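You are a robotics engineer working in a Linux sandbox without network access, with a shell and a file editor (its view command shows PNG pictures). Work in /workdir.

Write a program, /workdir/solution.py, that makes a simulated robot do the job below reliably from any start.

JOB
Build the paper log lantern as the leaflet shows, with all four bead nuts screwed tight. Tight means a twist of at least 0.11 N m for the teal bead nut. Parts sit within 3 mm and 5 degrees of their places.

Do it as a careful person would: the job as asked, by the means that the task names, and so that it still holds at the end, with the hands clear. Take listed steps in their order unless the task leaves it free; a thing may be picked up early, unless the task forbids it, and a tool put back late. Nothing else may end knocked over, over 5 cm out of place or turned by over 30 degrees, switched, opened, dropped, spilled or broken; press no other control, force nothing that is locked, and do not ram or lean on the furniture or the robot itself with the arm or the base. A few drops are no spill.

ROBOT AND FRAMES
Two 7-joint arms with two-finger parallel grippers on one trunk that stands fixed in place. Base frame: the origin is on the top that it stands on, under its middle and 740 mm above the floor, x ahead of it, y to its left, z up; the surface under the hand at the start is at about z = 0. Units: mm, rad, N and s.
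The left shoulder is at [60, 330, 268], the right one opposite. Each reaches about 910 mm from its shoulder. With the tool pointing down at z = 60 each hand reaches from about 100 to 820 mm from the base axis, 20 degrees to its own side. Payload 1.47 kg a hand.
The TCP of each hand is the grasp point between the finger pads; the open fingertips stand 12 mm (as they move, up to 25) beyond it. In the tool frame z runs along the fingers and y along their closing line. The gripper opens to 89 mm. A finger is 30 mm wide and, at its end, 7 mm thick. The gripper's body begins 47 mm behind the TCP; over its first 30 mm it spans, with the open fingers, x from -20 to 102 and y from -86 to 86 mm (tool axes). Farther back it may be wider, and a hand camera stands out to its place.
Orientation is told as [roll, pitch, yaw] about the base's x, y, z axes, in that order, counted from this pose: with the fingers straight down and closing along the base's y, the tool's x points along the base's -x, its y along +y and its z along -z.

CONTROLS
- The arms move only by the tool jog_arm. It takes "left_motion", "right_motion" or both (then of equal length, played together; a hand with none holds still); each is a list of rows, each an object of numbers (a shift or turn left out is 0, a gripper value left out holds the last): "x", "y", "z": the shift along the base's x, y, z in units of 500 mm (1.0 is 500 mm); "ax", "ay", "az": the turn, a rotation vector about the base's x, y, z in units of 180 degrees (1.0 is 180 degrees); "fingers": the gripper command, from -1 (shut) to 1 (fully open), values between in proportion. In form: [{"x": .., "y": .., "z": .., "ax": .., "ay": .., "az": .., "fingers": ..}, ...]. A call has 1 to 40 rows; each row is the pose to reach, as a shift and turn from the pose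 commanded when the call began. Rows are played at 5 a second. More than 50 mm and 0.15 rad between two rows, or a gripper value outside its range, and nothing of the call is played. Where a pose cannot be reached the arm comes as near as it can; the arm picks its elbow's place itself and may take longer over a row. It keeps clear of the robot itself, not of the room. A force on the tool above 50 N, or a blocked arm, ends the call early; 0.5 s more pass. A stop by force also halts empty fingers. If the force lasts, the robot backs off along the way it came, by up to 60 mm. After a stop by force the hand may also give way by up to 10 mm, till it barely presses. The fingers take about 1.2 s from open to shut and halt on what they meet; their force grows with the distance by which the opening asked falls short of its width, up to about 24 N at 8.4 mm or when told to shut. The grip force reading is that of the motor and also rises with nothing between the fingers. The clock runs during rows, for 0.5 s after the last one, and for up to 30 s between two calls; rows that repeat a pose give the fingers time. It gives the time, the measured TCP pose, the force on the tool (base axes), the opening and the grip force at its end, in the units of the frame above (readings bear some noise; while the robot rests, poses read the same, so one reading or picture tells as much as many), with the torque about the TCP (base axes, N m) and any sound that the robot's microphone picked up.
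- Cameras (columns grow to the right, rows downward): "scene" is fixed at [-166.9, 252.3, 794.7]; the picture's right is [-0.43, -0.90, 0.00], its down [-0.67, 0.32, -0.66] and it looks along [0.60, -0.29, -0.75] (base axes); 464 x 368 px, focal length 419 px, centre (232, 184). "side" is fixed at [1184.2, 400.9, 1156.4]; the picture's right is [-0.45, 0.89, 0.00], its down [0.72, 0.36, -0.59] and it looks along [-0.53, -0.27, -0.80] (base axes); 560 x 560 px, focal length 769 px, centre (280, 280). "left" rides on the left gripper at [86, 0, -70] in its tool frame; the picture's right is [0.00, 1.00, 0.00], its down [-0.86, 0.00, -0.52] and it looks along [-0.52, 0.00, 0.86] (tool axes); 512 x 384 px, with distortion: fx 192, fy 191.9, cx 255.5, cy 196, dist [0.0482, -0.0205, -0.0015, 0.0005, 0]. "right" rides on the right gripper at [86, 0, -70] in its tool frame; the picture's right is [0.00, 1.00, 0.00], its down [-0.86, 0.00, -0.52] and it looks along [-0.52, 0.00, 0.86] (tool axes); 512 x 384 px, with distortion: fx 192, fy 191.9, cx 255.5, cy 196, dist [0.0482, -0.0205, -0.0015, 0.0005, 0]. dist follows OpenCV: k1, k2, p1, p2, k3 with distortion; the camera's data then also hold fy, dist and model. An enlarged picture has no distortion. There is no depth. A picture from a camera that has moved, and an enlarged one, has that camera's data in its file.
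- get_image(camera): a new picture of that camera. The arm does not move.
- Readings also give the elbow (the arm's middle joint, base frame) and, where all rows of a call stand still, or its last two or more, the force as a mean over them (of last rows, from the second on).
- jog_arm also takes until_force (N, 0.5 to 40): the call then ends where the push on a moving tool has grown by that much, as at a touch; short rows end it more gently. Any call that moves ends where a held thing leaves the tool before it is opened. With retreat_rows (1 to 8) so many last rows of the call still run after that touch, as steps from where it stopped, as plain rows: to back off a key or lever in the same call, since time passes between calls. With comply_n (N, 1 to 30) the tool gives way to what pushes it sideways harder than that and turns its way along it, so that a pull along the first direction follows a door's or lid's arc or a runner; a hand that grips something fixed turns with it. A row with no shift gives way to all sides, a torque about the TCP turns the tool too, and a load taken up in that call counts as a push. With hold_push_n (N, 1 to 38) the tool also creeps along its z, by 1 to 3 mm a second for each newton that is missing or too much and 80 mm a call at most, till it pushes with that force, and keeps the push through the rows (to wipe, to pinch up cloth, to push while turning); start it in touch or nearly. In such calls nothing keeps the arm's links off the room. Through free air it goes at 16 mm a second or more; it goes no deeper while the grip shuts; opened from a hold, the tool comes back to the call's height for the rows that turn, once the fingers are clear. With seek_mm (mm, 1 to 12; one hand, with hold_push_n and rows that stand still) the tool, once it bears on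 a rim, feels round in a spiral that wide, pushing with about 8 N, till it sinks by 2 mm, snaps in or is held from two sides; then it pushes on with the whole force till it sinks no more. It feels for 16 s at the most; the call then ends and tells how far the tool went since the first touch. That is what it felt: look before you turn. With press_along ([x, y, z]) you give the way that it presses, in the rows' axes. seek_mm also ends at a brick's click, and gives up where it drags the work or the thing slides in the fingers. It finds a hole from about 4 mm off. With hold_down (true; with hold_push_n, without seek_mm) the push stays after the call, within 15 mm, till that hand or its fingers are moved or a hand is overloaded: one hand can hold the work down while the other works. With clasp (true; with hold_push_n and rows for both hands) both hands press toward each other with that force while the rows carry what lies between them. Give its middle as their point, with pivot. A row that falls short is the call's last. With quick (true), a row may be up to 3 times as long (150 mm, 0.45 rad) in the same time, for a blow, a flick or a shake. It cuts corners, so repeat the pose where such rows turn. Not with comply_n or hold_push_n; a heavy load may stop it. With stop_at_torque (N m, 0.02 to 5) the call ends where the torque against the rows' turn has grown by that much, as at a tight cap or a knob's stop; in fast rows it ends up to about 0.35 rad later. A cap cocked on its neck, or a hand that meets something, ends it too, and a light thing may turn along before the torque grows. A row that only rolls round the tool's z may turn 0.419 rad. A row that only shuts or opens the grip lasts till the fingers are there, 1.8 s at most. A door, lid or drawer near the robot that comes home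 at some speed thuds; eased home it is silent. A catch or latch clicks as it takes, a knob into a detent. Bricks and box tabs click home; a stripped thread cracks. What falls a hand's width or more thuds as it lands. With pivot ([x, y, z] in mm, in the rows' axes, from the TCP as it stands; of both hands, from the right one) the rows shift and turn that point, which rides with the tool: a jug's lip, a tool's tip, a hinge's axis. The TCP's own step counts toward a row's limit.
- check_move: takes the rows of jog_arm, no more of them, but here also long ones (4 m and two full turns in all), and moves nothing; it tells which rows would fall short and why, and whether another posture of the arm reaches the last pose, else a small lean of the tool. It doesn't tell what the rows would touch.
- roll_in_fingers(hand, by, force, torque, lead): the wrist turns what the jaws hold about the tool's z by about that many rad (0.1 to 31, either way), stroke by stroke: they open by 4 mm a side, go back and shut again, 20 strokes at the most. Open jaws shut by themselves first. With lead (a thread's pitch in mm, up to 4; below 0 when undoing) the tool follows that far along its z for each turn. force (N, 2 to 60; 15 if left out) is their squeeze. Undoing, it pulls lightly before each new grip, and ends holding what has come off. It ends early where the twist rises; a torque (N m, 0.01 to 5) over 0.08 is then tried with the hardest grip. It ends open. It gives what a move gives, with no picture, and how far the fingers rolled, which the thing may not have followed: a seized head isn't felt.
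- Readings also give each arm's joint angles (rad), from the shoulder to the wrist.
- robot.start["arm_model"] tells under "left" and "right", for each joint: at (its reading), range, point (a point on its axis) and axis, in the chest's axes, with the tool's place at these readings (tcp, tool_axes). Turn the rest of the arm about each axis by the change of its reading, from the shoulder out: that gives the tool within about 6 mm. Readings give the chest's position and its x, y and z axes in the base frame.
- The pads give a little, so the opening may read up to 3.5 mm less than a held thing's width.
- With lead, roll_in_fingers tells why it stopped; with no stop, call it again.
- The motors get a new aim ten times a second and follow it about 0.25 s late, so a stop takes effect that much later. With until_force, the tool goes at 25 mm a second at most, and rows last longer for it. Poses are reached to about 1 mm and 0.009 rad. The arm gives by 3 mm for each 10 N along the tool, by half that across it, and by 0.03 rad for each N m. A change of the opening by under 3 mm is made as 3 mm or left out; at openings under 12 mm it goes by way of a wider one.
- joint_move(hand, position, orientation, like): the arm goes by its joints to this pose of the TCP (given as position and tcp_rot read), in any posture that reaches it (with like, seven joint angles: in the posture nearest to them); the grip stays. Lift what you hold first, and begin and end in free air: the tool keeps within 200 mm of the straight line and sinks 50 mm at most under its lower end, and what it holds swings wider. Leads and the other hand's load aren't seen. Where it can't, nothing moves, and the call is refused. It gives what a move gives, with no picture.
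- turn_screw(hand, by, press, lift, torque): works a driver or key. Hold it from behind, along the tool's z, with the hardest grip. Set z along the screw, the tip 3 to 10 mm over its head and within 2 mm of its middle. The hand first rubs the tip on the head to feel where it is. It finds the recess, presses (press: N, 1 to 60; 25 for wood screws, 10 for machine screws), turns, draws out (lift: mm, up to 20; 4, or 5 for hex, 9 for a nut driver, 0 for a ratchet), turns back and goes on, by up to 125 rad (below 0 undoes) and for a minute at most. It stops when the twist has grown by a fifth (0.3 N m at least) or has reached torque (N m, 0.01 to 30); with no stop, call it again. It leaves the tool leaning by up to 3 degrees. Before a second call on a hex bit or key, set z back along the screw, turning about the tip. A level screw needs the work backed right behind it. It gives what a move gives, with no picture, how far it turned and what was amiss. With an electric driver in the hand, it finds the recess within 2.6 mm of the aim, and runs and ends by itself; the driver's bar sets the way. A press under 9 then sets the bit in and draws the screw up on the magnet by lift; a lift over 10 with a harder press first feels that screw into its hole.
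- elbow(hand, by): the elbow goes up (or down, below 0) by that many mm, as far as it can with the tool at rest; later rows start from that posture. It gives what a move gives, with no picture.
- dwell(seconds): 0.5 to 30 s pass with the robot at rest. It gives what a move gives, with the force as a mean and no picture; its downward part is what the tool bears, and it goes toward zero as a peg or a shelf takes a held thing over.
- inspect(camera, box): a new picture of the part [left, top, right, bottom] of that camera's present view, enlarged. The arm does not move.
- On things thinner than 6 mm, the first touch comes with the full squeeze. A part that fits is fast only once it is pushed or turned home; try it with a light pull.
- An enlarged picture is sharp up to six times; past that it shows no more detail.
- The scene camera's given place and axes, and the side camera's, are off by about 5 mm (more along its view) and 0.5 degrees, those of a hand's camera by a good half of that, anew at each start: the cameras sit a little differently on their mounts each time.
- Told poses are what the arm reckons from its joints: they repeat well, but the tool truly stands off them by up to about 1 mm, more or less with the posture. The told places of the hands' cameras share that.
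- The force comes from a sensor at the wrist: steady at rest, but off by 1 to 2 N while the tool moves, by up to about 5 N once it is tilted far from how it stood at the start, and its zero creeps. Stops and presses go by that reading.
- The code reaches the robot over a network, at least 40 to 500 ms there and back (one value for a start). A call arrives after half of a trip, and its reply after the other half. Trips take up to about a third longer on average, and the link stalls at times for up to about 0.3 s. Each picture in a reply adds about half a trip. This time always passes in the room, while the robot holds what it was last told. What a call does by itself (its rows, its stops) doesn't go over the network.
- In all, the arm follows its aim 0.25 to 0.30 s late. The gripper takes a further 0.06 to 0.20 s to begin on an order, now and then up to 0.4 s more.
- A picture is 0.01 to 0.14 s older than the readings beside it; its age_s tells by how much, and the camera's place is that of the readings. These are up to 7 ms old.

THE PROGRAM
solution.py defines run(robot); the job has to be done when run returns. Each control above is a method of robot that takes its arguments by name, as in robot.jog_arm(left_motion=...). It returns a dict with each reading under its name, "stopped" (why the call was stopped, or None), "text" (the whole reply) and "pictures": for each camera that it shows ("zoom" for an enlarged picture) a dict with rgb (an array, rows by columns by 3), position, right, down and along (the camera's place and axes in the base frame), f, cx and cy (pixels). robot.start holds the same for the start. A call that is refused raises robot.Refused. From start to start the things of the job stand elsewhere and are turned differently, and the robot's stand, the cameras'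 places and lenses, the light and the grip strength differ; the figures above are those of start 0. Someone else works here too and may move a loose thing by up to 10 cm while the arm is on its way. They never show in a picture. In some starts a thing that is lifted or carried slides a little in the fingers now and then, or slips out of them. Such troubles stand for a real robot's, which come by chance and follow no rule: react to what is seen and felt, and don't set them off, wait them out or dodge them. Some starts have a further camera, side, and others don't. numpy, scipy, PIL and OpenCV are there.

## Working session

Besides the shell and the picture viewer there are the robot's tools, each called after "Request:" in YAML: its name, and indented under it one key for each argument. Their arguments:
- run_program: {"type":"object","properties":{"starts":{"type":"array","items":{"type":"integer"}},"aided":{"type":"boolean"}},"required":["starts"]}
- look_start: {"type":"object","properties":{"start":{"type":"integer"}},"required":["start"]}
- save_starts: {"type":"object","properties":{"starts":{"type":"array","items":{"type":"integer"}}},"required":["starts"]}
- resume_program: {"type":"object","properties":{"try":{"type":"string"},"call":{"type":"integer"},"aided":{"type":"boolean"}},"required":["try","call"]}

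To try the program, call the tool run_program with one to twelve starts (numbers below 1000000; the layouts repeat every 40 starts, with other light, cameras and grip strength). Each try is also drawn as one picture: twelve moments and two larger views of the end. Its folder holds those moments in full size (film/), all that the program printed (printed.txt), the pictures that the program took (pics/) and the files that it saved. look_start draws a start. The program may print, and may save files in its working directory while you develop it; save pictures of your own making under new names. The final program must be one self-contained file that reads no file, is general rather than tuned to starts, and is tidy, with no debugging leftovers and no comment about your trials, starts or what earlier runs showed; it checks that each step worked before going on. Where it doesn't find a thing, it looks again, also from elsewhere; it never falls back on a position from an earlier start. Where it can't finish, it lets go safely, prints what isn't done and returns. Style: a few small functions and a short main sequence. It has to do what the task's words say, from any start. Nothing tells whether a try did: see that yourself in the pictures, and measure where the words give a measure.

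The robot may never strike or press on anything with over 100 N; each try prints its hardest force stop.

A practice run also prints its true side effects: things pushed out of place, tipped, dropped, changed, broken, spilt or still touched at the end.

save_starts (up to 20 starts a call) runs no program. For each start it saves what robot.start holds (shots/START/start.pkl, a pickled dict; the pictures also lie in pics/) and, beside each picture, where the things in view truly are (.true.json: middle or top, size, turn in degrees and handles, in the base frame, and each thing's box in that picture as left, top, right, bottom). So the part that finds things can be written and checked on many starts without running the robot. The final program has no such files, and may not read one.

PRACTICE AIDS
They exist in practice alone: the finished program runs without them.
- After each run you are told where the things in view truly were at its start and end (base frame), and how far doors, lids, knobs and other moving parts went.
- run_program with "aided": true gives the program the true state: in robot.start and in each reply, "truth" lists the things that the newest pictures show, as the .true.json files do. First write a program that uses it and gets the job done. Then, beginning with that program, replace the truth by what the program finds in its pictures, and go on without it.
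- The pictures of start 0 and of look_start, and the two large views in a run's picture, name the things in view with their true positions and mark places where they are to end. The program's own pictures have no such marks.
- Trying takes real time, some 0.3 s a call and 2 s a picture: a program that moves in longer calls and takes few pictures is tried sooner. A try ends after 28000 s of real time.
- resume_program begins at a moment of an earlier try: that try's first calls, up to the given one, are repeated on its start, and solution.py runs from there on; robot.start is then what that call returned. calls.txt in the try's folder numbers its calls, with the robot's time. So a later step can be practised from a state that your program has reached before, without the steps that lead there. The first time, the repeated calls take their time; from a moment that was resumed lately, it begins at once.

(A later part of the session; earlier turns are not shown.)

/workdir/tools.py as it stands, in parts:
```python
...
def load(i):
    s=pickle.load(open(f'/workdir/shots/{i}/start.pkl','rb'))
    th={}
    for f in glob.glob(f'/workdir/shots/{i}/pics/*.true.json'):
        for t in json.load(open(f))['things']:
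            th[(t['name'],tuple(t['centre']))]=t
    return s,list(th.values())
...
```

View /workdir/pics/m.png

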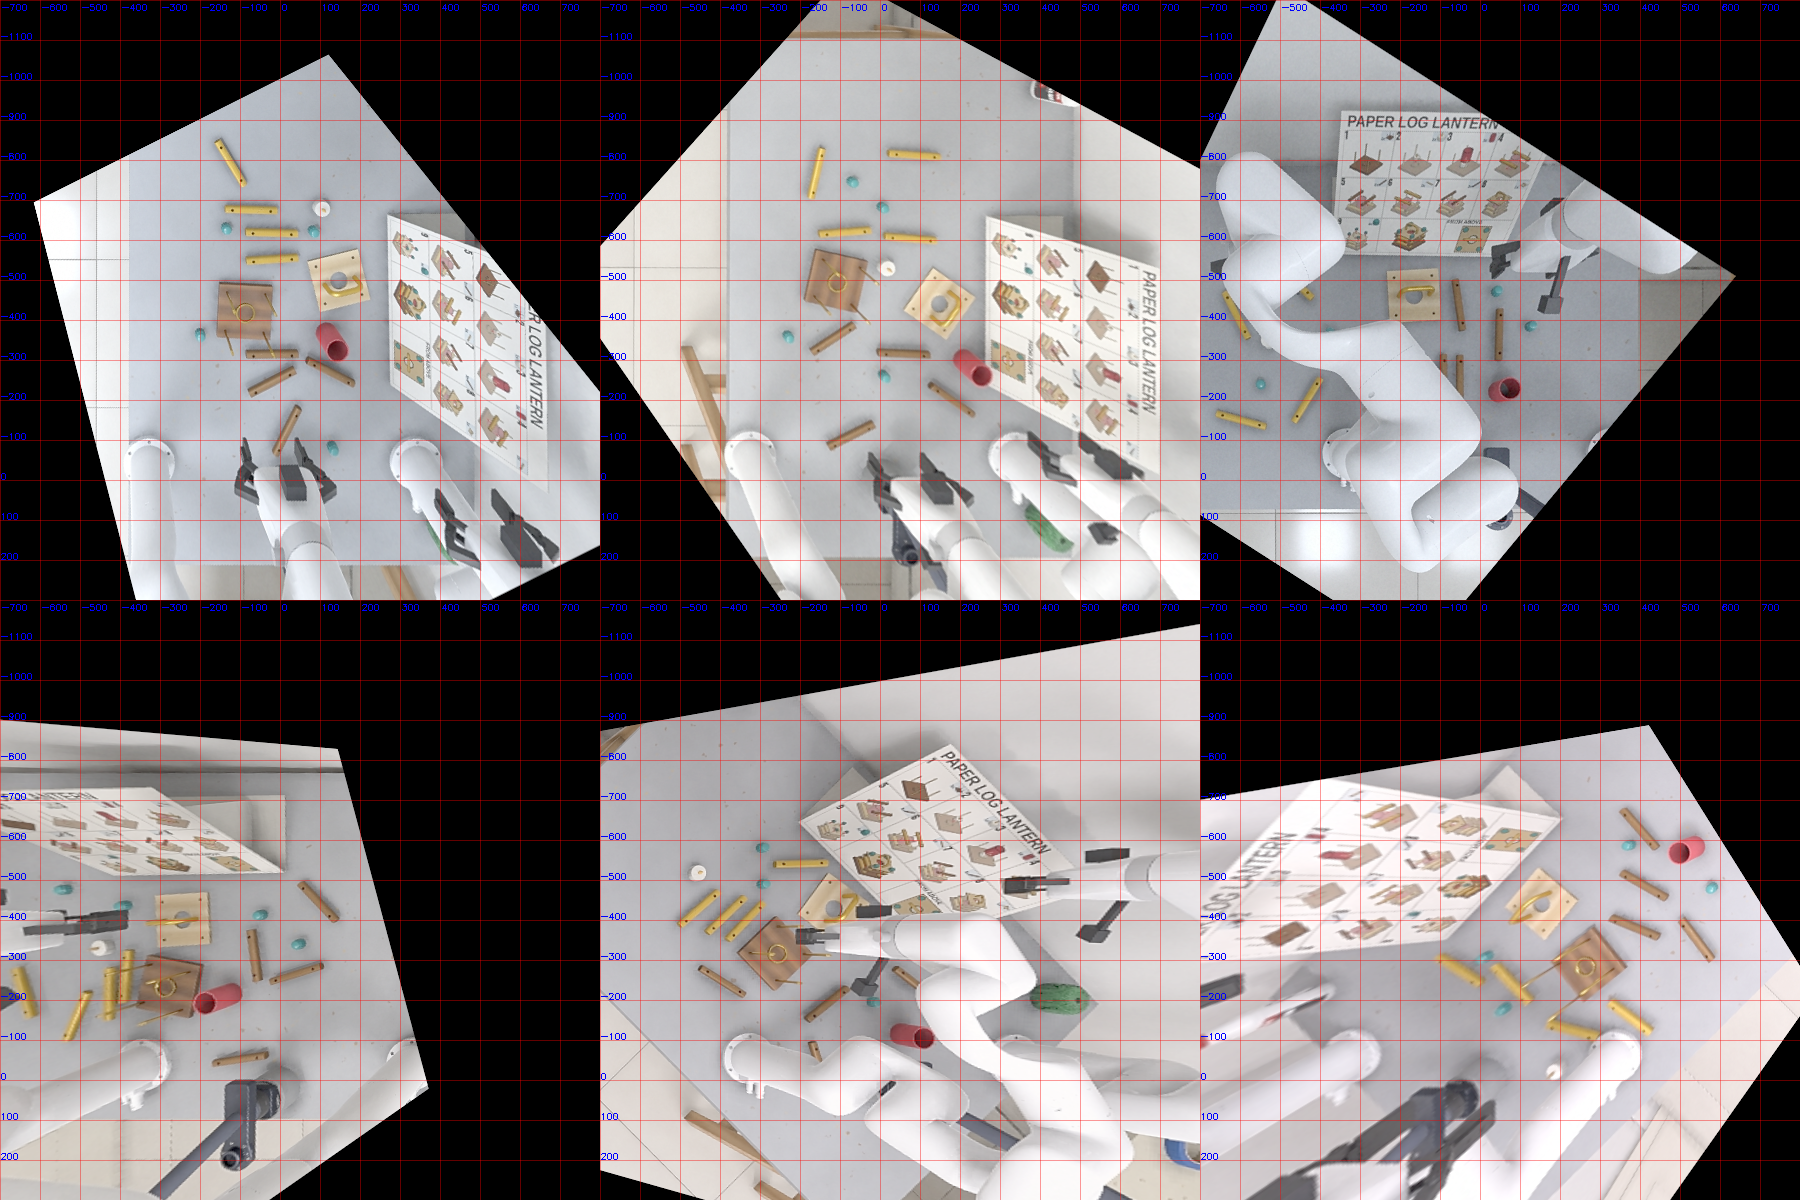

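```bash
cd /workdir && ls && wc -l src/*.py && cat src/10_geom.py src/20_shapes.py
```

```text
dbg.py
exp_head.py
kin0.py
pics
runs
shapefit.py
shapefit2.py
shots
solution.py
src
start0
tools.py
trace.py
   46 src/10_geom.py
   67 src/20_shapes.py
  141 src/30_fit.py
   64 src/40_chain.py
   85 src/50_arm.py
  403 total
import cv2
import numpy as np
from scipy.optimize import least_squares
from scipy.spatial.transform import Rotation

# ---------------------------------------------------------------- poses (4 x 4, mm and rad)

DOWN = np.diag([-1.0, 1.0, -1.0, 1.0])      # the tool with its fingers straight down


def pose(position=(0, 0, 0), turn=(0, 0, 0)):
    T = np.eye(4)
    T[:3, :3], T[:3, 3] = Rotation.from_rotvec(turn).as_matrix(), position
    return T


def flat(x, y, z=0.0, yaw=0.0):
    return pose((x, y, z), (0, 0, yaw))


def shifted(T, x=0.0, y=0.0, z=0.0):
    return pose((x, y, z)) @ T


def apply(T, points):
    return points @ np.swapaxes(T[..., :3, :3], -1, -2) + T[..., None, :3, 3]


def yaw_of(T):
    return np.arctan2(T[1, 0], T[0, 0])


def tilt_of(T):
    return np.arccos(min(1.0, abs(T[2, 2])))


def difference(A, B):
    """The shift and the turn, in base axes, that lead from pose A to pose B."""
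    return B[:3, 3] - A[:3, 3], Rotation.from_matrix(B[:3, :3] @ A[:3, :3].T).as_rotvec()


def apart(A, B):
    return np.linalg.norm(A[:2, 3] - B[:2, 3])


inv = np.linalg.inv


# ---------------------------------------------------------------- shapes, as convex point clouds

def ring(radius, z, x=0.0, y=0.0, n=24):
    a = np.arange(n) * 2 * np.pi / n
    return np.stack([x + radius * np.cos(a), y + radius * np.sin(a), np.full(n, float(z))], 1)


def lathe(profile, x=0.0, y=0.0, n=24):
    return np.vstack([ring(radius, z, x, y, n) for radius, z in profile])


def block(xs, ys, zs):
    return np.array([[x, y, z] for x in xs for y in ys for z in zs], float)


PITCH = 47.0        # from the middle to a rod or a hole
PLATE = 12.0        # thickness of the base
ROD_TOP = 95.0
LOG = 16.0          # height of a log
FRAME = 4.0         # thickness of the top frame
CORNERS = [(PITCH, PITCH), (-PITCH, -PITCH), (-PITCH, PITCH), (PITCH, -PITCH)]
LOG_BODY = lathe([(1, -64), (1, 64)])[:, [2, 0, 1]] * (1, 9, 8) + (0, 0, 8)
HANDLE = [lathe([(6, -30), (6, 30)], n=12)[:, [2, 0, 1]] + (0, 0, 54)] + \
         [lathe([(6, FRAME), (6, 50)], x, n=12) for x in (-38, 38)]


def rods(foot):
    return [lathe([(2.5, foot), (2.5, ROD_TOP - 1), (1.7, ROD_TOP)], x, y, 16) for x, y in CORNERS]


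SOLIDS = {
    "log": [LOG_BODY],
    "base": [block((-66, 66), (-66, 66), (0, PLATE))] + rods(PLATE),
    "light": [lathe([(19, 0), (19, 18)]), lathe([(2.5, 18), (4, 24), (0.5, 35)], n=12)],
    "shade": [lathe([(27, 0), (27, 60)], n=48)],
    "frame": [block((-64, 64), (-64, 64), (0, FRAME))] + HANDLE,
    "nut": [lathe([(12.2, 0), (12.2, 13), (10, 17.5), (6.5, 20.7), (3, 21.8)])],
}
MARKS = {
    "log": [ring(3.5, LOG - 0.3, x) for x in (-PITCH, PITCH)],
    "base": [ring(23.5, PLATE + 4)],
    "light": [],
    "shade": [ring(24.5, 60, n=48)],
    "frame": [ring(3.6, FRAME, x, y) for x, y in CORNERS] + [ring(21.5, FRAME)],
    "nut": [],
}


def tip_depth(opening):
    """How far the fingertips stand beyond the TCP."""
    return np.sqrt(55.0 ** 2 - (opening / 2 - 8.5) ** 2) - 30.0


def finger_boxes(opening):
    """Pad, backing, knuckle and link of both fingers, as x, y and z spans in the tool frame."""
    y, tip = opening / 2, tip_depth(opening)
    one = [((-16, 16), (y, y + 7), (tip - 39, tip)),
           ((-8, 8), (y, y + 14), (tip - 45, tip - 8)),
           ((-14, 14), (y + 2, y + 19), (tip - 72, tip - 39)),
           ((-8, 8), (y + 15, y + 36), (tip - 80, tip - 48)),
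           ((-8, 8), (y + 25, y + 48), (tip - 100, tip - 58))]
    return one + [(xs, (-ys[1], -ys[0]), zs) for xs, ys, zs in one]


PALM = ((-21, 30), (-52, 52), (-75, -47))
```

```bash
cd /workdir && cat src/30_fit.py src/40_chain.py src/50_arm.py
```

```text
# ---------------------------------------------------------------- pictures and edge fitting

class View:
    """A picture with its camera. mount corrects the told place of the camera, in the camera's own frame."""

    def __init__(self, picture, mount=np.eye(4)):
        self.rgb = picture["rgb"]
        self.focal = np.array([picture["f"], picture.get("fy", picture["f"])])
        self.centre = np.array([picture["cx"], picture["cy"]])
        self.dist = picture.get("dist")
        self.told = np.eye(4)
        self.told[:3] = np.stack([picture[k] for k in ("right", "down", "along", "position")], 1)
        self.mount = mount
        self.hiding = []        # convex clouds that stand in front of everything

    @property
    def camera(self):
        return self.told @ self.mount

    def project(self, points, camera=None):
        camera = self.camera if camera is None else camera
        local = (points - camera[:3, 3]) @ camera[:3, :3]
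        xy = local[..., :2] / np.maximum(local[..., 2:], 1.0)
        if self.dist is not None:
            k1, k2, p1, p2, k3 = self.dist
            x, y, r2 = xy[..., 0], xy[..., 1], np.minimum((xy ** 2).sum(-1), 3.2)
            gain = 1 + r2 * (k1 + r2 * (k2 + r2 * k3))
            xy = np.stack([x * gain + p2 * r2, y * gain + p1 * r2], -1) + \
                2 * xy * np.clip(p1 * y + p2 * x, -0.02, 0.02)[..., None]
        return np.clip(xy * self.focal + self.centre, -9000, 9000)

    def contains(self, uv, border=1):
        return ((uv > border) & (uv < np.array(self.rgb.shape[1::-1]) - 1 - border)).all(-1)

    def sample(self, image, uv):
        return cv2.remap(image, uv.astype(np.float32), None, cv2.INTER_LINEAR)

    def cover(self, clouds, grow=2):
        """A picture of the greatest height of the clouds that cover each pixel."""
        heights = np.full(self.rgb.shape[:2], -99, np.float32)
        for cloud in sorted(clouds, key=lambda c: c[:, 2].max()):
            hull = cv2.convexHull(self.project(cloud).round().astype(np.int32))
            cv2.fillConvexPoly(heights, hull, float(cloud[:, 2].max()))
        return cv2.dilate(heights, np.ones((2 * grow + 1,) * 2))


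def outline(view, cloud, T, count):
    """Points of a convex cloud (own frame) along its outline in the view, with the outward normals there."""
    uv = view.project(apply(T, cloud))
    loop = cv2.convexHull(uv.astype(np.float32), returnPoints=False).ravel()
    loop = np.r_[loop, loop[0]]
    steps = np.diff(uv[loop], axis=0)
    along = np.r_[0, np.cumsum(np.linalg.norm(np.diff(cloud[loop], axis=0), axis=1))]
    at = (np.arange(count) + 0.5) * along[-1] / count
    points = np.stack([np.interp(at, along, cloud[loop, k]) for k in range(3)], 1)
    normals = steps[np.searchsorted(along, at) - 1][:, ::-1] * (1, -1)
    return points, normals / (np.linalg.norm(normals, axis=1, keepdims=True) + 1e-9)


def edge_profiles(view, pieces, T, others, reach):
    """For the visible outline points: the strength of a colour edge at each distance (mm) across the outline."""
    points, normals = map(np.vstack, zip(*[outline(view, piece, T, 48) for piece in pieces]))
    world = apply(T, points[None])[0]
    uv = view.project(world)
    seen = view.contains(uv, 4)
    u, v = np.where(seen[:, None], uv, 0).round().astype(int).T
    seen &= view.cover(view.hiding, 3)[v, u] < -90
    seen &= view.cover(others)[v, u] < world[:, 2] + 3
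    points, normals, world, uv = points[seen], normals[seen], world[seen], uv[seen]
    scale = view.focal[0] / ((world - view.camera[:3, 3]) @ view.camera[:3, 2])
    offsets = np.arange(-reach - 0.4, reach + 0.5, 0.2)
    if not len(points):
        return points, normals, uv, scale, np.zeros((0, len(offsets) - 4))
    colour = np.log(cv2.GaussianBlur(view.rgb.astype(np.float32), (0, 0), 0.8) + 25)
    colour = 2.5 * colour - 1.5 * colour.mean(2, keepdims=True)
    strip = view.sample(colour, uv[:, None] + (scale[:, None] * offsets)[..., None] * normals[:, None])
    strength = np.linalg.norm(strip[:, 4:] + strip[:, 3:-1] - strip[:, 1:-3] - strip[:, :-4], axis=2)
    return points, normals, uv, scale, strength


def search_edges(view, pieces, T, others, reach, turn):
    """The level shift and turn of the pose that puts most of the outline on edges."""
    points, normals, uv, scale, strength = edge_profiles(view, pieces, T, others, 2 * reach)
    if len(points) < 10:
        return T
    strength = cv2.blur(strength / (strength + 0.3), (3, 1))
    units = [shifted(T, x=1), shifted(T, y=1), T @ flat(0, 0, 0, 0.01)]
    slopes = np.stack([((view.project(apply(U, points)) - uv) * normals).sum(1) / scale for U in units])
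    line = np.linspace(-reach, reach, int(3 * reach) | 1)
    grid = block(line, line, np.linspace(-turn, turn, int(turn * 200) | 1) * 100 * (turn > 0))
    index = np.clip(((grid @ slopes + 2 * reach) / 0.2).round().astype(int), 0, strength.shape[1] - 1)
    x, y, yaw = grid[strength[np.arange(len(points)), index].sum(1).argmax()]
    return shifted(T, x, y) @ flat(0, 0, 0, yaw / 100)


def match_edges(view, pieces, T, others, reach):
    """The clearest edge near each outline point, and the share of points that have one."""
    points, normals, uv, scale, strength = edge_profiles(view, pieces, T, others, reach)
    offsets = np.arange(strength.shape[1]) * 0.2 - reach
    best = (strength * np.exp(-0.5 * (offsets / reach) ** 2))[:, 1:-1].argmax(1) + 1
    before, peak, after = (strength[np.arange(len(best)), best + k] for k in (-1, 0, 1))
    good = (peak > 0.12) & (peak >= before) & (peak >= after)
    found = offsets[best] + 0.1 * (after - before) / (2 * peak - before - after + 1e-6)
    uv = uv + (found * scale)[:, None] * normals
    return points[good], normals[good] / scale[good, None], uv[good], len(points)


def fit(views, pieces, T, spread, others=(), reach=6.0, turn=0.08, mount_spread=None):
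    """Fit the pose of a shape to the edges in the views, and the camera's mount too if it has a spread.
    spread tells how far the pose may differ from T along and about its own axes.
    Gives the pose and the share of the outline that lies on edges."""
    if reach:
        T = search_edges(views[0], pieces, T, others, reach, turn)
    spread = np.r_[spread, () if mount_spread is None else mount_spread]
    start, start_mount, x = T, views[0].mount, np.zeros(len(spread))

    def unpack(x):
        step = x * spread
        mount = start_mount if mount_spread is None else start_mount @ pose(step[6:9], step[9:])
        return start @ pose(step[:3], step[3:6]), mount

    def misses(x):
        T, mount = unpack(x)
        return np.concatenate([((view.project(apply(T, points), view.told @ mount) - uv) * normals).sum(1)
                               for view, (points, normals, uv, _) in zip(views, matches)])

    for window in (2.0, 1.2, 0.8):
        matches = [match_edges(view, pieces, T, others, window) for view in views]
        for _ in range(2):
            weights = 1 / np.hypot(window / 3, misses(x)) / 2
            x = least_squares(lambda x: np.r_[misses(x) * weights, x], x, method="lm", max_nfev=60).x
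        T, mount = unpack(x)
        for view in views:
            view.mount = mount
    return T, (np.abs(misses(x)) < 0.5).sum() / max(20, sum(match[3] for match in matches))


LYING = (5, 5, 0.01, 1e-4, 1e-4, 0.1)       # spread of a part that lies flat on something
HELD = (5, 2, 4, 0.05, 0.08, 0.03)          # spread of a part between the fingers


# ---------------------------------------------------------------- the arm's kinematics

class Chain:
    """Forward and inverse kinematics of one arm, for many postures at a time."""

    def __init__(self, model, chest):
        self.limits = np.array(model["range"])
        self.points, self.axes = np.array(model["point"]) + chest, np.array(model["axis"])
        self.axes /= np.linalg.norm(self.axes, axis=1, keepdims=True)
        tool = np.eye(4)
        tool[:3] = np.c_[Rotation.from_matrix(np.transpose(model["tool_axes"])).as_matrix(), model["tcp"] + chest]
        upright = self.links(-np.array([model["at"]]))[0]
        self.points = apply(upright, self.points[:, None])[:, 0]
        self.axes = np.einsum("jab,jb->ja", upright[:, :3, :3], self.axes)
        self.home = upright[6] @ tool
        self.shoulder = self.points[0]
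        self.signs = np.sign(self.axes.sum(1))

    def links(self, q):
        """How each link is displaced from the upright arm: N x 7 poses."""
        turns = Rotation.from_rotvec((q[..., None] * self.axes).reshape(-1, 3)).as_matrix().reshape(-1, 7, 3, 3)
        T = np.tile(np.eye(4), (len(q), 7, 1, 1))
        T[..., :3, :3], T[..., :3, 3] = turns, self.points - (turns @ self.points[..., None])[..., 0]
        for j in range(1, 7):
            T[:, j] = T[:, j - 1] @ T[:, j]
        return T

    def tool(self, q):
        return self.links(q)[:, 6] @ self.home

    def solve(self, goals, q, rounds=25):
        """The postures nearest to q that reach the goals, and which of them do."""
        for _ in range(rounds):
            links = self.links(q)
            tool = links[:, 6] @ self.home
            turn = Rotation.from_matrix(goals[:, :3, :3] @ tool[:, :3, :3].transpose(0, 2, 1)).as_rotvec()
            error = np.c_[(goals[:, :3, 3] - tool[:, :3, 3]) / 300, turn]
            axes = np.einsum("njab,jb->nja", links[..., :3, :3], self.axes)
            arms = (tool[:, None, :3, 3] - apply(links, self.points[:, None])[:, :, 0]) / 300
            J = np.concatenate([np.cross(axes, arms), axes], 2)
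            step = (J @ np.linalg.solve(J.transpose(0, 2, 1) @ J + 2e-3 * np.eye(6), error[..., None]))[..., 0]
            q = q + step / np.maximum(1, np.abs(step).max(1, keepdims=True) / 0.4)
        return q, np.linalg.norm(error, axis=1) < 2e-3

    def postures(self, goals, swing):
        """Elbow-up postures for the goals, with the elbow swung sideways by swing, and which of them exist."""
        wrist = goals[:, :3, 3] - 247 * goals[:, :3, 2] - self.shoulder
        heading, reach = np.arctan2(wrist[:, 1], wrist[:, 0]), np.hypot(wrist[:, 0], wrist[:, 1]) - 76
        span = np.clip(np.hypot(reach, wrist[:, 2]), 140, 635)
        upper = np.arctan2(reach, wrist[:, 2]) - np.arccos((span ** 2 - 34600) / (595 * span)) - 0.18
        bend = 3.54 - np.arccos((211900 - span ** 2) / 209100)
        lean = np.arctan2(goals[:, 0, 2] * np.cos(heading) + goals[:, 1, 2] * np.sin(heading), -goals[:, 2, 2])
        spin = np.arctan2(goals[:, 1, 0], goals[:, 0, 0]) - heading
        q = np.stack([heading + swing, upper, -swing + 0 * upper, bend, 0 * upper,
                      np.pi - upper - bend - lean, -spin], 1) * self.signs
        q, found = self.solve(goals, q)
        q[:, ::2] = (q[:, ::2] + np.pi) % (2 * np.pi) - np.pi
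        return q, found & (self.room(q) > 0.08)

    def room(self, q):
        """How far the joints are from their ends, the stretched elbow counting as one."""
        return np.minimum(np.minimum(q - self.limits[:, 0], self.limits[:, 1] - q).min(1), q[:, 3] - 0.6)


# ---------------------------------------------------------------- driving an arm

class Trouble(Exception):
    """A step went otherwise than planned."""


class Arm:
    def __init__(self, robot, name, readings):
        self.robot, self.name, self.readings = robot, name, readings
        self.chain = Chain(readings["arm_model"][name], np.array(readings["chest position"]))
        self.camera_in_tool = inv(self.tool) @ View(readings["pictures"][name]).told
        self.lens = View(readings["pictures"][name])
        self.mount = np.eye(4)
        self.calibrated = False

    def reading(self, key):
        return np.array(self.readings[self.name + "_" + key])

    @property
    def tool(self):
        turn = Rotation.from_euler("xyz", self.reading("tcp_rot")).as_rotvec()
        return pose(self.reading("position"), turn) @ DOWN

    @property
    def q(self):
        return self.reading("joint angles")

    @property
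    def opening(self):
        return float(self.reading("grip_width"))

    def call(self, control, **arguments):
        reply = getattr(self.robot, control)(**arguments)
        self.readings.update(reply)
        TRACE(self, control, arguments, reply)
        return reply

    def rows(self, goal, step, rest=0):
        shift, turn = difference(self.tool, goal)
        count = int(min(40 - rest, max(1, np.linalg.norm(shift) / step + 1, np.linalg.norm(turn) / 0.13 + 1)))
        whole = np.r_[shift / 500, turn / np.pi]
        return [dict(zip(("x", "y", "z", "ax", "ay", "az"), (whole * min(k / count, 1)).tolist()))
                for k in range(1, count + rest + 1)]

    def jog(self, goal, step=25.0, rest=0, **options):
        """Go straight to a pose, step mm a row. Tells whether the hand got there."""
        reply = self.call("jog_arm", **{self.name + "_motion": self.rows(goal, step, rest)}, **options)
        shift, turn = difference(self.tool, goal)
        return not reply["stopped"] and np.linalg.norm(shift) < 4 and np.linalg.norm(turn) < 0.04

    def settle(self, goal):
        """Go to a pose and take out what is left of the error."""
        for _ in range(4):
            shift, turn = difference(self.tool, goal)
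            if np.linalg.norm(shift) < 0.25 and np.linalg.norm(turn) < 0.003:
                break
            if not self.jog(goal, 15.0, rest=1):
                raise Trouble("the hand can't get to its place")

    def swing_to(self, q):
        """Go by the joints to a posture."""
        goal = self.chain.tool(q[None])[0]
        angles = Rotation.from_matrix((goal @ DOWN)[:3, :3]).as_euler("xyz")
        self.call("joint_move", hand=self.name, position=goal[:3, 3].tolist(), orientation=angles.tolist(),
                  like=q.tolist())

    def fingers(self, opening):
        command = float(np.clip(opening / 44.35 - 1, -1, 1))
        self.call("jog_arm", **{self.name + "_motion": [{"fingers": command}] * 2})

    def look(self, points=None):
        """A picture from the hand's camera, enlarged round the points if there are any."""
        if points is None:
            picture = self.robot.get_image(camera=self.name)["pictures"][self.name]
        else:
            uv = self.lens.project(points, self.tool @ self.camera_in_tool)
            low, high = np.clip(uv.min(0) - 14, 0, (420, 310)), np.minimum(uv.max(0) + 14, (511, 383))
            box = np.r_[low, np.maximum(high, low + 30)].round().tolist()
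            picture = self.robot.inspect(camera=self.name, box=box)["pictures"]["zoom"]
        view = View(picture, self.mount)
        view.tool = view.told @ inv(self.camera_in_tool)
        view.hiding = [apply(view.tool, block(*spans)) for spans in finger_boxes(self.opening) + [PALM]]
        return view
```

```bash
cd /workdir && cat tools.py dbg.py trace.py && tail -n 90 solution.py && ls runs
```

```text
import pickle, json, glob, numpy as np
def load(i):
    s=pickle.load(open(f'/workdir/shots/{i}/start.pkl','rb'))
    th={}
    for f in glob.glob(f'/workdir/shots/{i}/pics/*.true.json'):
        for t in json.load(open(f))['things']:
            th[(t['name'],tuple(t['centre']))]=t
    return s,list(th.values())
import cv2
def project(p,P):
    P=np.asarray(P,float); d=P-p['position']
    x=d@p['right']; y=d@p['down']; z=d@p['along']
    z=np.where(z>1,z,np.nan)
    x=x/z;y=y/z
    if 'dist' in p:
        k1,k2,p1,p2,k3=p['dist']; r2=x*x+y*y
        k=1+k1*r2+k2*r2*r2+k3*r2**3
        k=np.where(r2<3.2,k,np.nan)
        x,y=x*k+2*p1*x*y+p2*(r2+2*x*x), y*k+p1*(r2+2*y*y)+2*p2*x*y
    return np.stack([p['f']*x+p['cx'],p.get('fy',p['f'])*y+p['cy']],-1)
def topdown(p,z=0,x0=-200,x1=1000,y0=-750,y1=750,res=3):
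    X,Y=np.meshgrid(np.arange(x1,x0,-res),np.arange(y1,y0,-res),indexing='ij')
    uv=project(p,np.stack([X,Y,0*X+z],-1)).astype(np.float32)
    uv=np.nan_to_num(uv,nan=-10)
    return cv2.remap(p['rgb'],uv[...,0]-.5,uv[...,1]-.5,cv2.INTER_LINEAR)
from PIL import Image
def loadpic(f):
    p={k:(np.array(v) if isinstance(v,list) else v) for k,v in json.load(open(f[:-4]+'.json')).items()}
    p['rgb']=np.array(Image.open(f).convert('RGB')); return p
def ray(p,uv):
    uv=np.asarray(uv,float)
    x=(uv[...,0]-p['cx'])/p['f']; y=(uv[...,1]-p['cy'])/p.get('fy',p['f'])
    if 'dist' in p:
        q=cv2.undistortPoints(np.stack([x,y],-1).reshape(-1,1,2),np.eye(3),np.array(p['dist'],float)).reshape(uv.shape); x,y=q[...,0],q[...,1]
    return x[...,None]*p['right']+y[...,None]*p['down']+p['along']
def onplane(p,uv,z=0):
    d=ray(p,uv); return p['position']+d*((z-p['position'][2])/d[...,2])[...,None]
def montage(fs,out,n=3,size=None):
    ims=[Image.open(f).convert('RGB') if isinstance(f,str) else Image.fromarray(f) for f in fs]
    if size: ims=[im.resize((size,int(size*im.size[1]/im.size[0])),Image.LANCZOS) for im in ims]
    w=max(i.size[0] for i in ims); h=max(i.size[1] for i in ims)
    M=Image.new('RGB',(w*min(n,len(ims)),h*((len(ims)+n-1)//n)))
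    for i,im in enumerate(ims): M.paste(im,((i%n)*w,(i//n)*h))
    M.save(out)
def grid_on(p,O,a,b,ra,rb,res=.25,step=10):
    A,B=np.meshgrid(np.arange(ra[0],ra[1],res),np.arange(rb[0],rb[1],res))
    uv=np.nan_to_num(project(p,O+A[...,None]*a+B[...,None]*b),nan=-9).astype(np.float32)
    im=cv2.remap(p['rgb'],uv[...,0]-.5,uv[...,1]-.5,cv2.INTER_LINEAR)
    im=(255*(im/255.)**.6).astype(np.uint8)
    for t in range(int(np.ceil(ra[0]/step))*step,ra[1],step):
        u=int((t-ra[0])/res); im[:,u]=im[:,u]*.6+np.array([100,0,0]); cv2.putText(im,str(t),(u+1,10),0,.3,(0,0,255))
    for t in range(int(np.ceil(rb[0]/step))*step,rb[1],step):
        u=int((t-rb[0])/res); im[u]=im[u]*.6+np.array([100,0,0]); cv2.putText(im,str(t),(0,u-1),0,.3,(0,0,255))
    return im
import glob,sys
def src(*names):
    g={}
    exec(compile(''.join(open(f).read() for f in sorted(glob.glob('/workdir/src/*.py')) if not names or f.split('/')[-1][:2] in names),'sol','exec'),g)
    return g
def draw(g,view,pieces,T,others=(),k=2,im=None):
    import cv2,numpy as np
    if im is None: im=cv2.resize(view.rgb,None,fx=k,fy=k,interpolation=cv2.INTER_CUBIC)
    pts,nr,uv,sc,st=g['edge_profiles'](view,pieces,T,others,1.)
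    for u in uv: cv2.circle(im,tuple(int(v) for v in ((u+.5)*k-.5).round()),1,(255,0,255),-1)
    return im


def TRACE(arm, control, arguments, reply):
    n = arm.name
    rows = arguments.get(n + "_motion")
    what = f"{len(rows)} rows to {np.round([rows[-1].get(k, 0) * 500 for k in 'xyz'], 1)} f={rows[-1].get('fingers')}" if rows else ""
    opts = {k: v for k, v in arguments.items() if not k.endswith("_motion") and k not in ("hand", "like", "position", "orientation")}
    extra = {k: v for k, v in reply.items() if not k.startswith(("left_", "right_", "chest", "time_s", "stopped", "text", "pict", "truth", "left joints", "right joints"))}
    print(f"  [{reply.get('time_s')}] {n} {control} {what} {opts or ''} -> {reply.get('stopped') or ''} p={reply.get(n + '_position')} r={reply.get(n + '_tcp_rot')} F={reply.get(n + '_contact_force')} M={reply.get(n + '_moment')} w={reply.get(n + '_grip_width')}/{reply.get(n + '_finger_force')} q={reply.get(n + '_joint angles')} {extra or ''}")
    @property
    def opening(self):
        return float(self.reading("grip_width"))

    def call(self, control, **arguments):
        reply = getattr(self.robot, control)(**arguments)
        self.readings.update(reply)
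        TRACE(self, control, arguments, reply)
        return reply

    def rows(self, goal, step, rest=0):
        shift, turn = difference(self.tool, goal)
        count = int(min(40 - rest, max(1, np.linalg.norm(shift) / step + 1, np.linalg.norm(turn) / 0.13 + 1)))
        whole = np.r_[shift / 500, turn / np.pi]
        return [dict(zip(("x", "y", "z", "ax", "ay", "az"), (whole * min(k / count, 1)).tolist()))
                for k in range(1, count + rest + 1)]

    def jog(self, goal, step=25.0, rest=0, **options):
        """Go straight to a pose, step mm a row. Tells whether the hand got there."""
        reply = self.call("jog_arm", **{self.name + "_motion": self.rows(goal, step, rest)}, **options)
        shift, turn = difference(self.tool, goal)
        return not reply["stopped"] and np.linalg.norm(shift) < 4 and np.linalg.norm(turn) < 0.04

    def settle(self, goal):
        """Go to a pose and take out what is left of the error."""
        for _ in range(4):
            shift, turn = difference(self.tool, goal)
            if np.linalg.norm(shift) < 0.25 and np.linalg.norm(turn) < 0.003:
                break
            if not self.jog(goal, 15.0, rest=1):
                raise Trouble("the hand can't get to its place")

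    def swing_to(self, q):
        """Go by the joints to a posture."""
        goal = self.chain.tool(q[None])[0]
        angles = Rotation.from_matrix((goal @ DOWN)[:3, :3]).as_euler("xyz")
        self.call("joint_move", hand=self.name, position=goal[:3, 3].tolist(), orientation=angles.tolist(),
                  like=q.tolist())

    def fingers(self, opening):
        command = float(np.clip(opening / 44.35 - 1, -1, 1))
        self.call("jog_arm", **{self.name + "_motion": [{"fingers": command}] * 2})

    def look(self, points=None):
        """A picture from the hand's camera, enlarged round the points if there are any."""
        if points is None:
            picture = self.robot.get_image(camera=self.name)["pictures"][self.name]
        else:
            uv = self.lens.project(points, self.tool @ self.camera_in_tool)
            low, high = np.clip(uv.min(0) - 14, 0, (420, 310)), np.minimum(uv.max(0) + 14, (511, 383))
            box = np.r_[low, np.maximum(high, low + 30)].round().tolist()
            picture = self.robot.inspect(camera=self.name, box=box)["pictures"]["zoom"]
        view = View(picture, self.mount)
        view.tool = view.told @ inv(self.camera_in_tool)
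        view.hiding = [apply(view.tool, block(*spans)) for spans in finger_boxes(self.opening) + [PALM]]
        return view


def TRACE(arm, control, arguments, reply):
    n = arm.name
    rows = arguments.get(n + "_motion")
    what = f"{len(rows)} rows to {np.round([rows[-1].get(k, 0) * 500 for k in 'xyz'], 1)} f={rows[-1].get('fingers')}" if rows else ""
    opts = {k: v for k, v in arguments.items() if not k.endswith("_motion") and k not in ("hand", "like", "position", "orientation")}
    extra = {k: v for k, v in reply.items() if not k.startswith(("left_", "right_", "chest", "time_s", "stopped", "text", "pict", "truth", "left joints", "right joints"))}
    print(f"  [{reply.get('time_s')}] {n} {control} {what} {opts or ''} -> {reply.get('stopped') or ''} p={reply.get(n + '_position')} r={reply.get(n + '_tcp_rot')} F={reply.get(n + '_contact_force')} M={reply.get(n + '_moment')} w={reply.get(n + '_grip_width')}/{reply.get(n + '_finger_force')} q={reply.get(n + '_joint angles')} {extra or ''}")
import pickle
def run(robot):
    rd=dict(robot.start); L=Arm(robot,'left',rd); R=Arm(robot,'right',rd)
    def go(A,T):
        q,ok=A.chain.postures(T[None],0.)
        if not ok[0]: print('no ik',T[:3,3]); return False
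        try: A.swing_to(q[0])
        except robot.Refused as e: print('refused',e); return False
        return True
    go(R,flat(200,-450,420,-1)@DOWN)
    out=[]
    for kind,T,h,back in (('base',flat(436,95,0,np.radians(-93)),140,0),('frame',flat(510,-139,0,np.radians(-76)),125,0),('shade',flat(376,-111),110,0),('log',flat(330,27,0,np.radians(-89)),130,30),('nut',flat(376,204),60,0),('light',flat(690,-94),70,0)):
        az=np.arctan2(T[1,3]-330,T[0,3]-60)
        for d in ((-2.6,-1.2,0.2,1.5,2.6) if kind=='base' else (-2.3,0,2.0) if kind!='light' else (2.6,-2.6)):
            G=flat(T[0,3],T[1,3],h,az+np.pi+d)@DOWN
            if kind=='light': G=G@flat(25,0)
            if kind=='nut': G=flat(376,214,h,az+np.pi+d)@DOWN
            up=shifted(G,z=190-h)
            if kind=='light': up=shifted(up,x=-50,y=30)
            if not go(L,up): continue
            L.jog(G,rest=2)
            v=L.look(apply(T,np.vstack(SOLIDS[kind])))
            out.append((kind,T,v.__dict__))
            L.jog(up)
    pickle.dump(out,open('views.pkl','wb'))
003_start0
004_start37
005_start0
006_start0
007_start0
```

View /workdir/start0/pics/000_side.png

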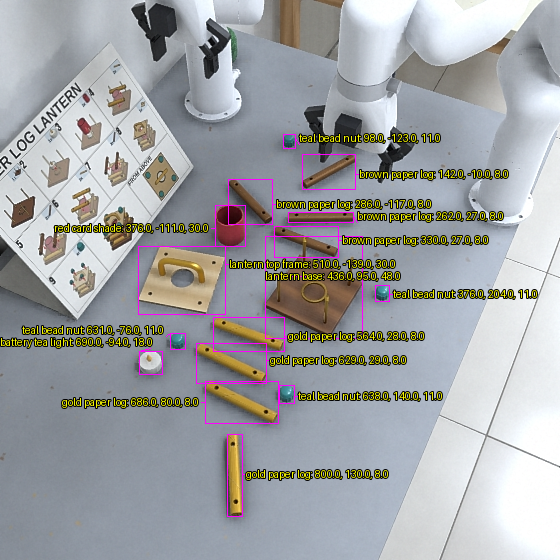

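```bash
cd /workdir && python -c "
from tools import *
s,th=load(0)
for t in th: print(t)
print(s.keys())
"; ls runs/007_start0/pics | head -30; ls pics | head -80
```

```text
{'name': 'lantern base', 'centre': [436.0, 95.0, 48.0], 'size': [132.0, 132.0, 95.0], 'yaw': -93.0, 'tilt': 0, 'foot_top_z': [0.0, 95.0], 'box': [203, 130, 277, 213]}
{'name': 'battery tea light', 'centre': [690.0, -94.0, 18.0], 'size': [38.0, 38.0, 35.0], 'yaw': -56.0, 'tilt': 0, 'foot_top_z': [0.0, 35.0]}
{'name': 'red card shade', 'centre': [376.0, -111.0, 30.0], 'size': [54.0, 54.0, 60.0], 'yaw': -133.0, 'tilt': 0, 'foot_top_z': [0.0, 60.0], 'box': [88, 117, 143, 159]}
{'name': 'gold paper log', 'centre': [564.0, 28.0, 8.0], 'size': [128.0, 18.0, 16.0], 'yaw': -86.0, 'tilt': 0, 'foot_top_z': [0.0, 16.0], 'box': [185, 212, 241, 222]}
{'name': 'gold paper log', 'centre': [629.0, 29.0, 8.0], 'size': [128.0, 18.0, 16.0], 'yaw': -91.0, 'tilt': 0, 'foot_top_z': [0.0, 16.0], 'box': [190, 233, 242, 242]}
{'name': 'brown paper log', 'centre': [330.0, 27.0, 8.0], 'size': [128.0, 18.0, 16.0], 'yaw': -89.0, 'tilt': 0, 'foot_top_z': [0.0, 16.0], 'box': [158, 101, 237, 114]}
{'name': 'brown paper log', 'centre': [262.0, 27.0, 8.0], 'size': [128.0, 18.0, 16.0], 'yaw': -63.0, 'tilt': 0, 'foot_top_z': [0.0, 16.0], 'box': [153, 26, 230, 87]}
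{'name': 'gold paper log', 'centre': [686.0, 80.0, 8.0], 'size': [128.0, 18.0, 16.0], 'yaw': -92.0, 'tilt': 0, 'foot_top_z': [0.0, 16.0], 'box': [213, 250, 261, 257]}
{'name': 'gold paper log', 'centre': [800.0, 130.0, 8.0], 'size': [128.0, 18.0, 16.0], 'yaw': 32.0, 'tilt': 0, 'foot_top_z': [0.0, 16.0], 'box': [242, 266, 269, 295]}
{'name': 'brown paper log', 'centre': [286.0, -117.0, 8.0], 'size': [128.0, 18.0, 16.0], 'yaw': -117.0, 'tilt': 0, 'foot_top_z': [0.0, 16.0], 'box': [51, 46, 146, 102]}
{'name': 'brown paper log', 'centre': [142.0, -10.0, 8.0], 'size': [128.0, 18.0, 16.0], 'yaw': 153.0, 'tilt': 0, 'foot_top_z': [0.0, 16.0], 'box': [126, -14, 144, 4]}
{'name': 'lantern top frame', 'centre': [510.0, -139.0, 30.0], 'size': [128.0, 128.0, 60.0], 'yaw': -76.0, 'tilt': 0, 'foot_top_z': [0.0, 60.0], 'box': [88, 162, 175, 224]}
{'name': 'teal bead nut', 'centre': [631.0, -76.0, 11.0], 'size': [25.0, 25.0, 22.0], 'yaw': -13.0, 'tilt': 0, 'foot_top_z': [0.0, 22.0], 'box': [173, 233, 181, 244]}
{'name': 'teal bead nut', 'centre': [638.0, 140.0, 11.0], 'size': [25.0, 25.0, 22.0], 'yaw': 149.0, 'tilt': 0, 'foot_top_z': [0.0, 22.0], 'box': [256, 234, 266, 246]}
{'name': 'teal bead nut', 'centre': [376.0, 204.0, 11.0], 'size': [25.0, 25.0, 22.0], 'yaw': 128.0, 'tilt': 0, 'foot_top_z': [0.0, 22.0], 'box': [291, 128, 306, 145]}
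{'name': 'teal bead nut', 'centre': [98.0, -123.0, 11.0], 'size': [25.0, 25.0, 22.0], 'yaw': 178.0, 'tilt': 0, 'foot_top_z': [0.0, 22.0]}
dict_keys(['stopped', 'text', 'time_s', 'left_position', 'left_tcp_rot', 'left_contact_force', 'left_moment', 'left_grip_width', 'left_finger_force', 'left_joint angles', 'left_elbow', 'right_position', 'right_tcp_rot', 'right_contact_force', 'right_moment', 'right_grip_width', 'right_finger_force', 'right_joint angles', 'right_elbow', 'chest position', 'chest axes', 'pictures', 'arm_model'])
000_left.json
000_left.png
000_right.json
000_right.png
000_scene.json
000_scene.png
000_side.json
000_side.png
005_zoom.json
005_zoom.png
010_zoom.json
010_zoom.png
015_zoom.json
015_zoom.png
020_zoom.json
020_zoom.png
025_zoom.json
025_zoom.png
030_zoom.json
030_zoom.png
035_zoom.json
035_zoom.png
040_zoom.json
040_zoom.png
045_zoom.json
045_zoom.png
050_zoom.json
050_zoom.png
055_zoom.json
055_zoom.png
leaflet.png
m.png
m_scene.png
top0.png
top1.png
top2.png
```

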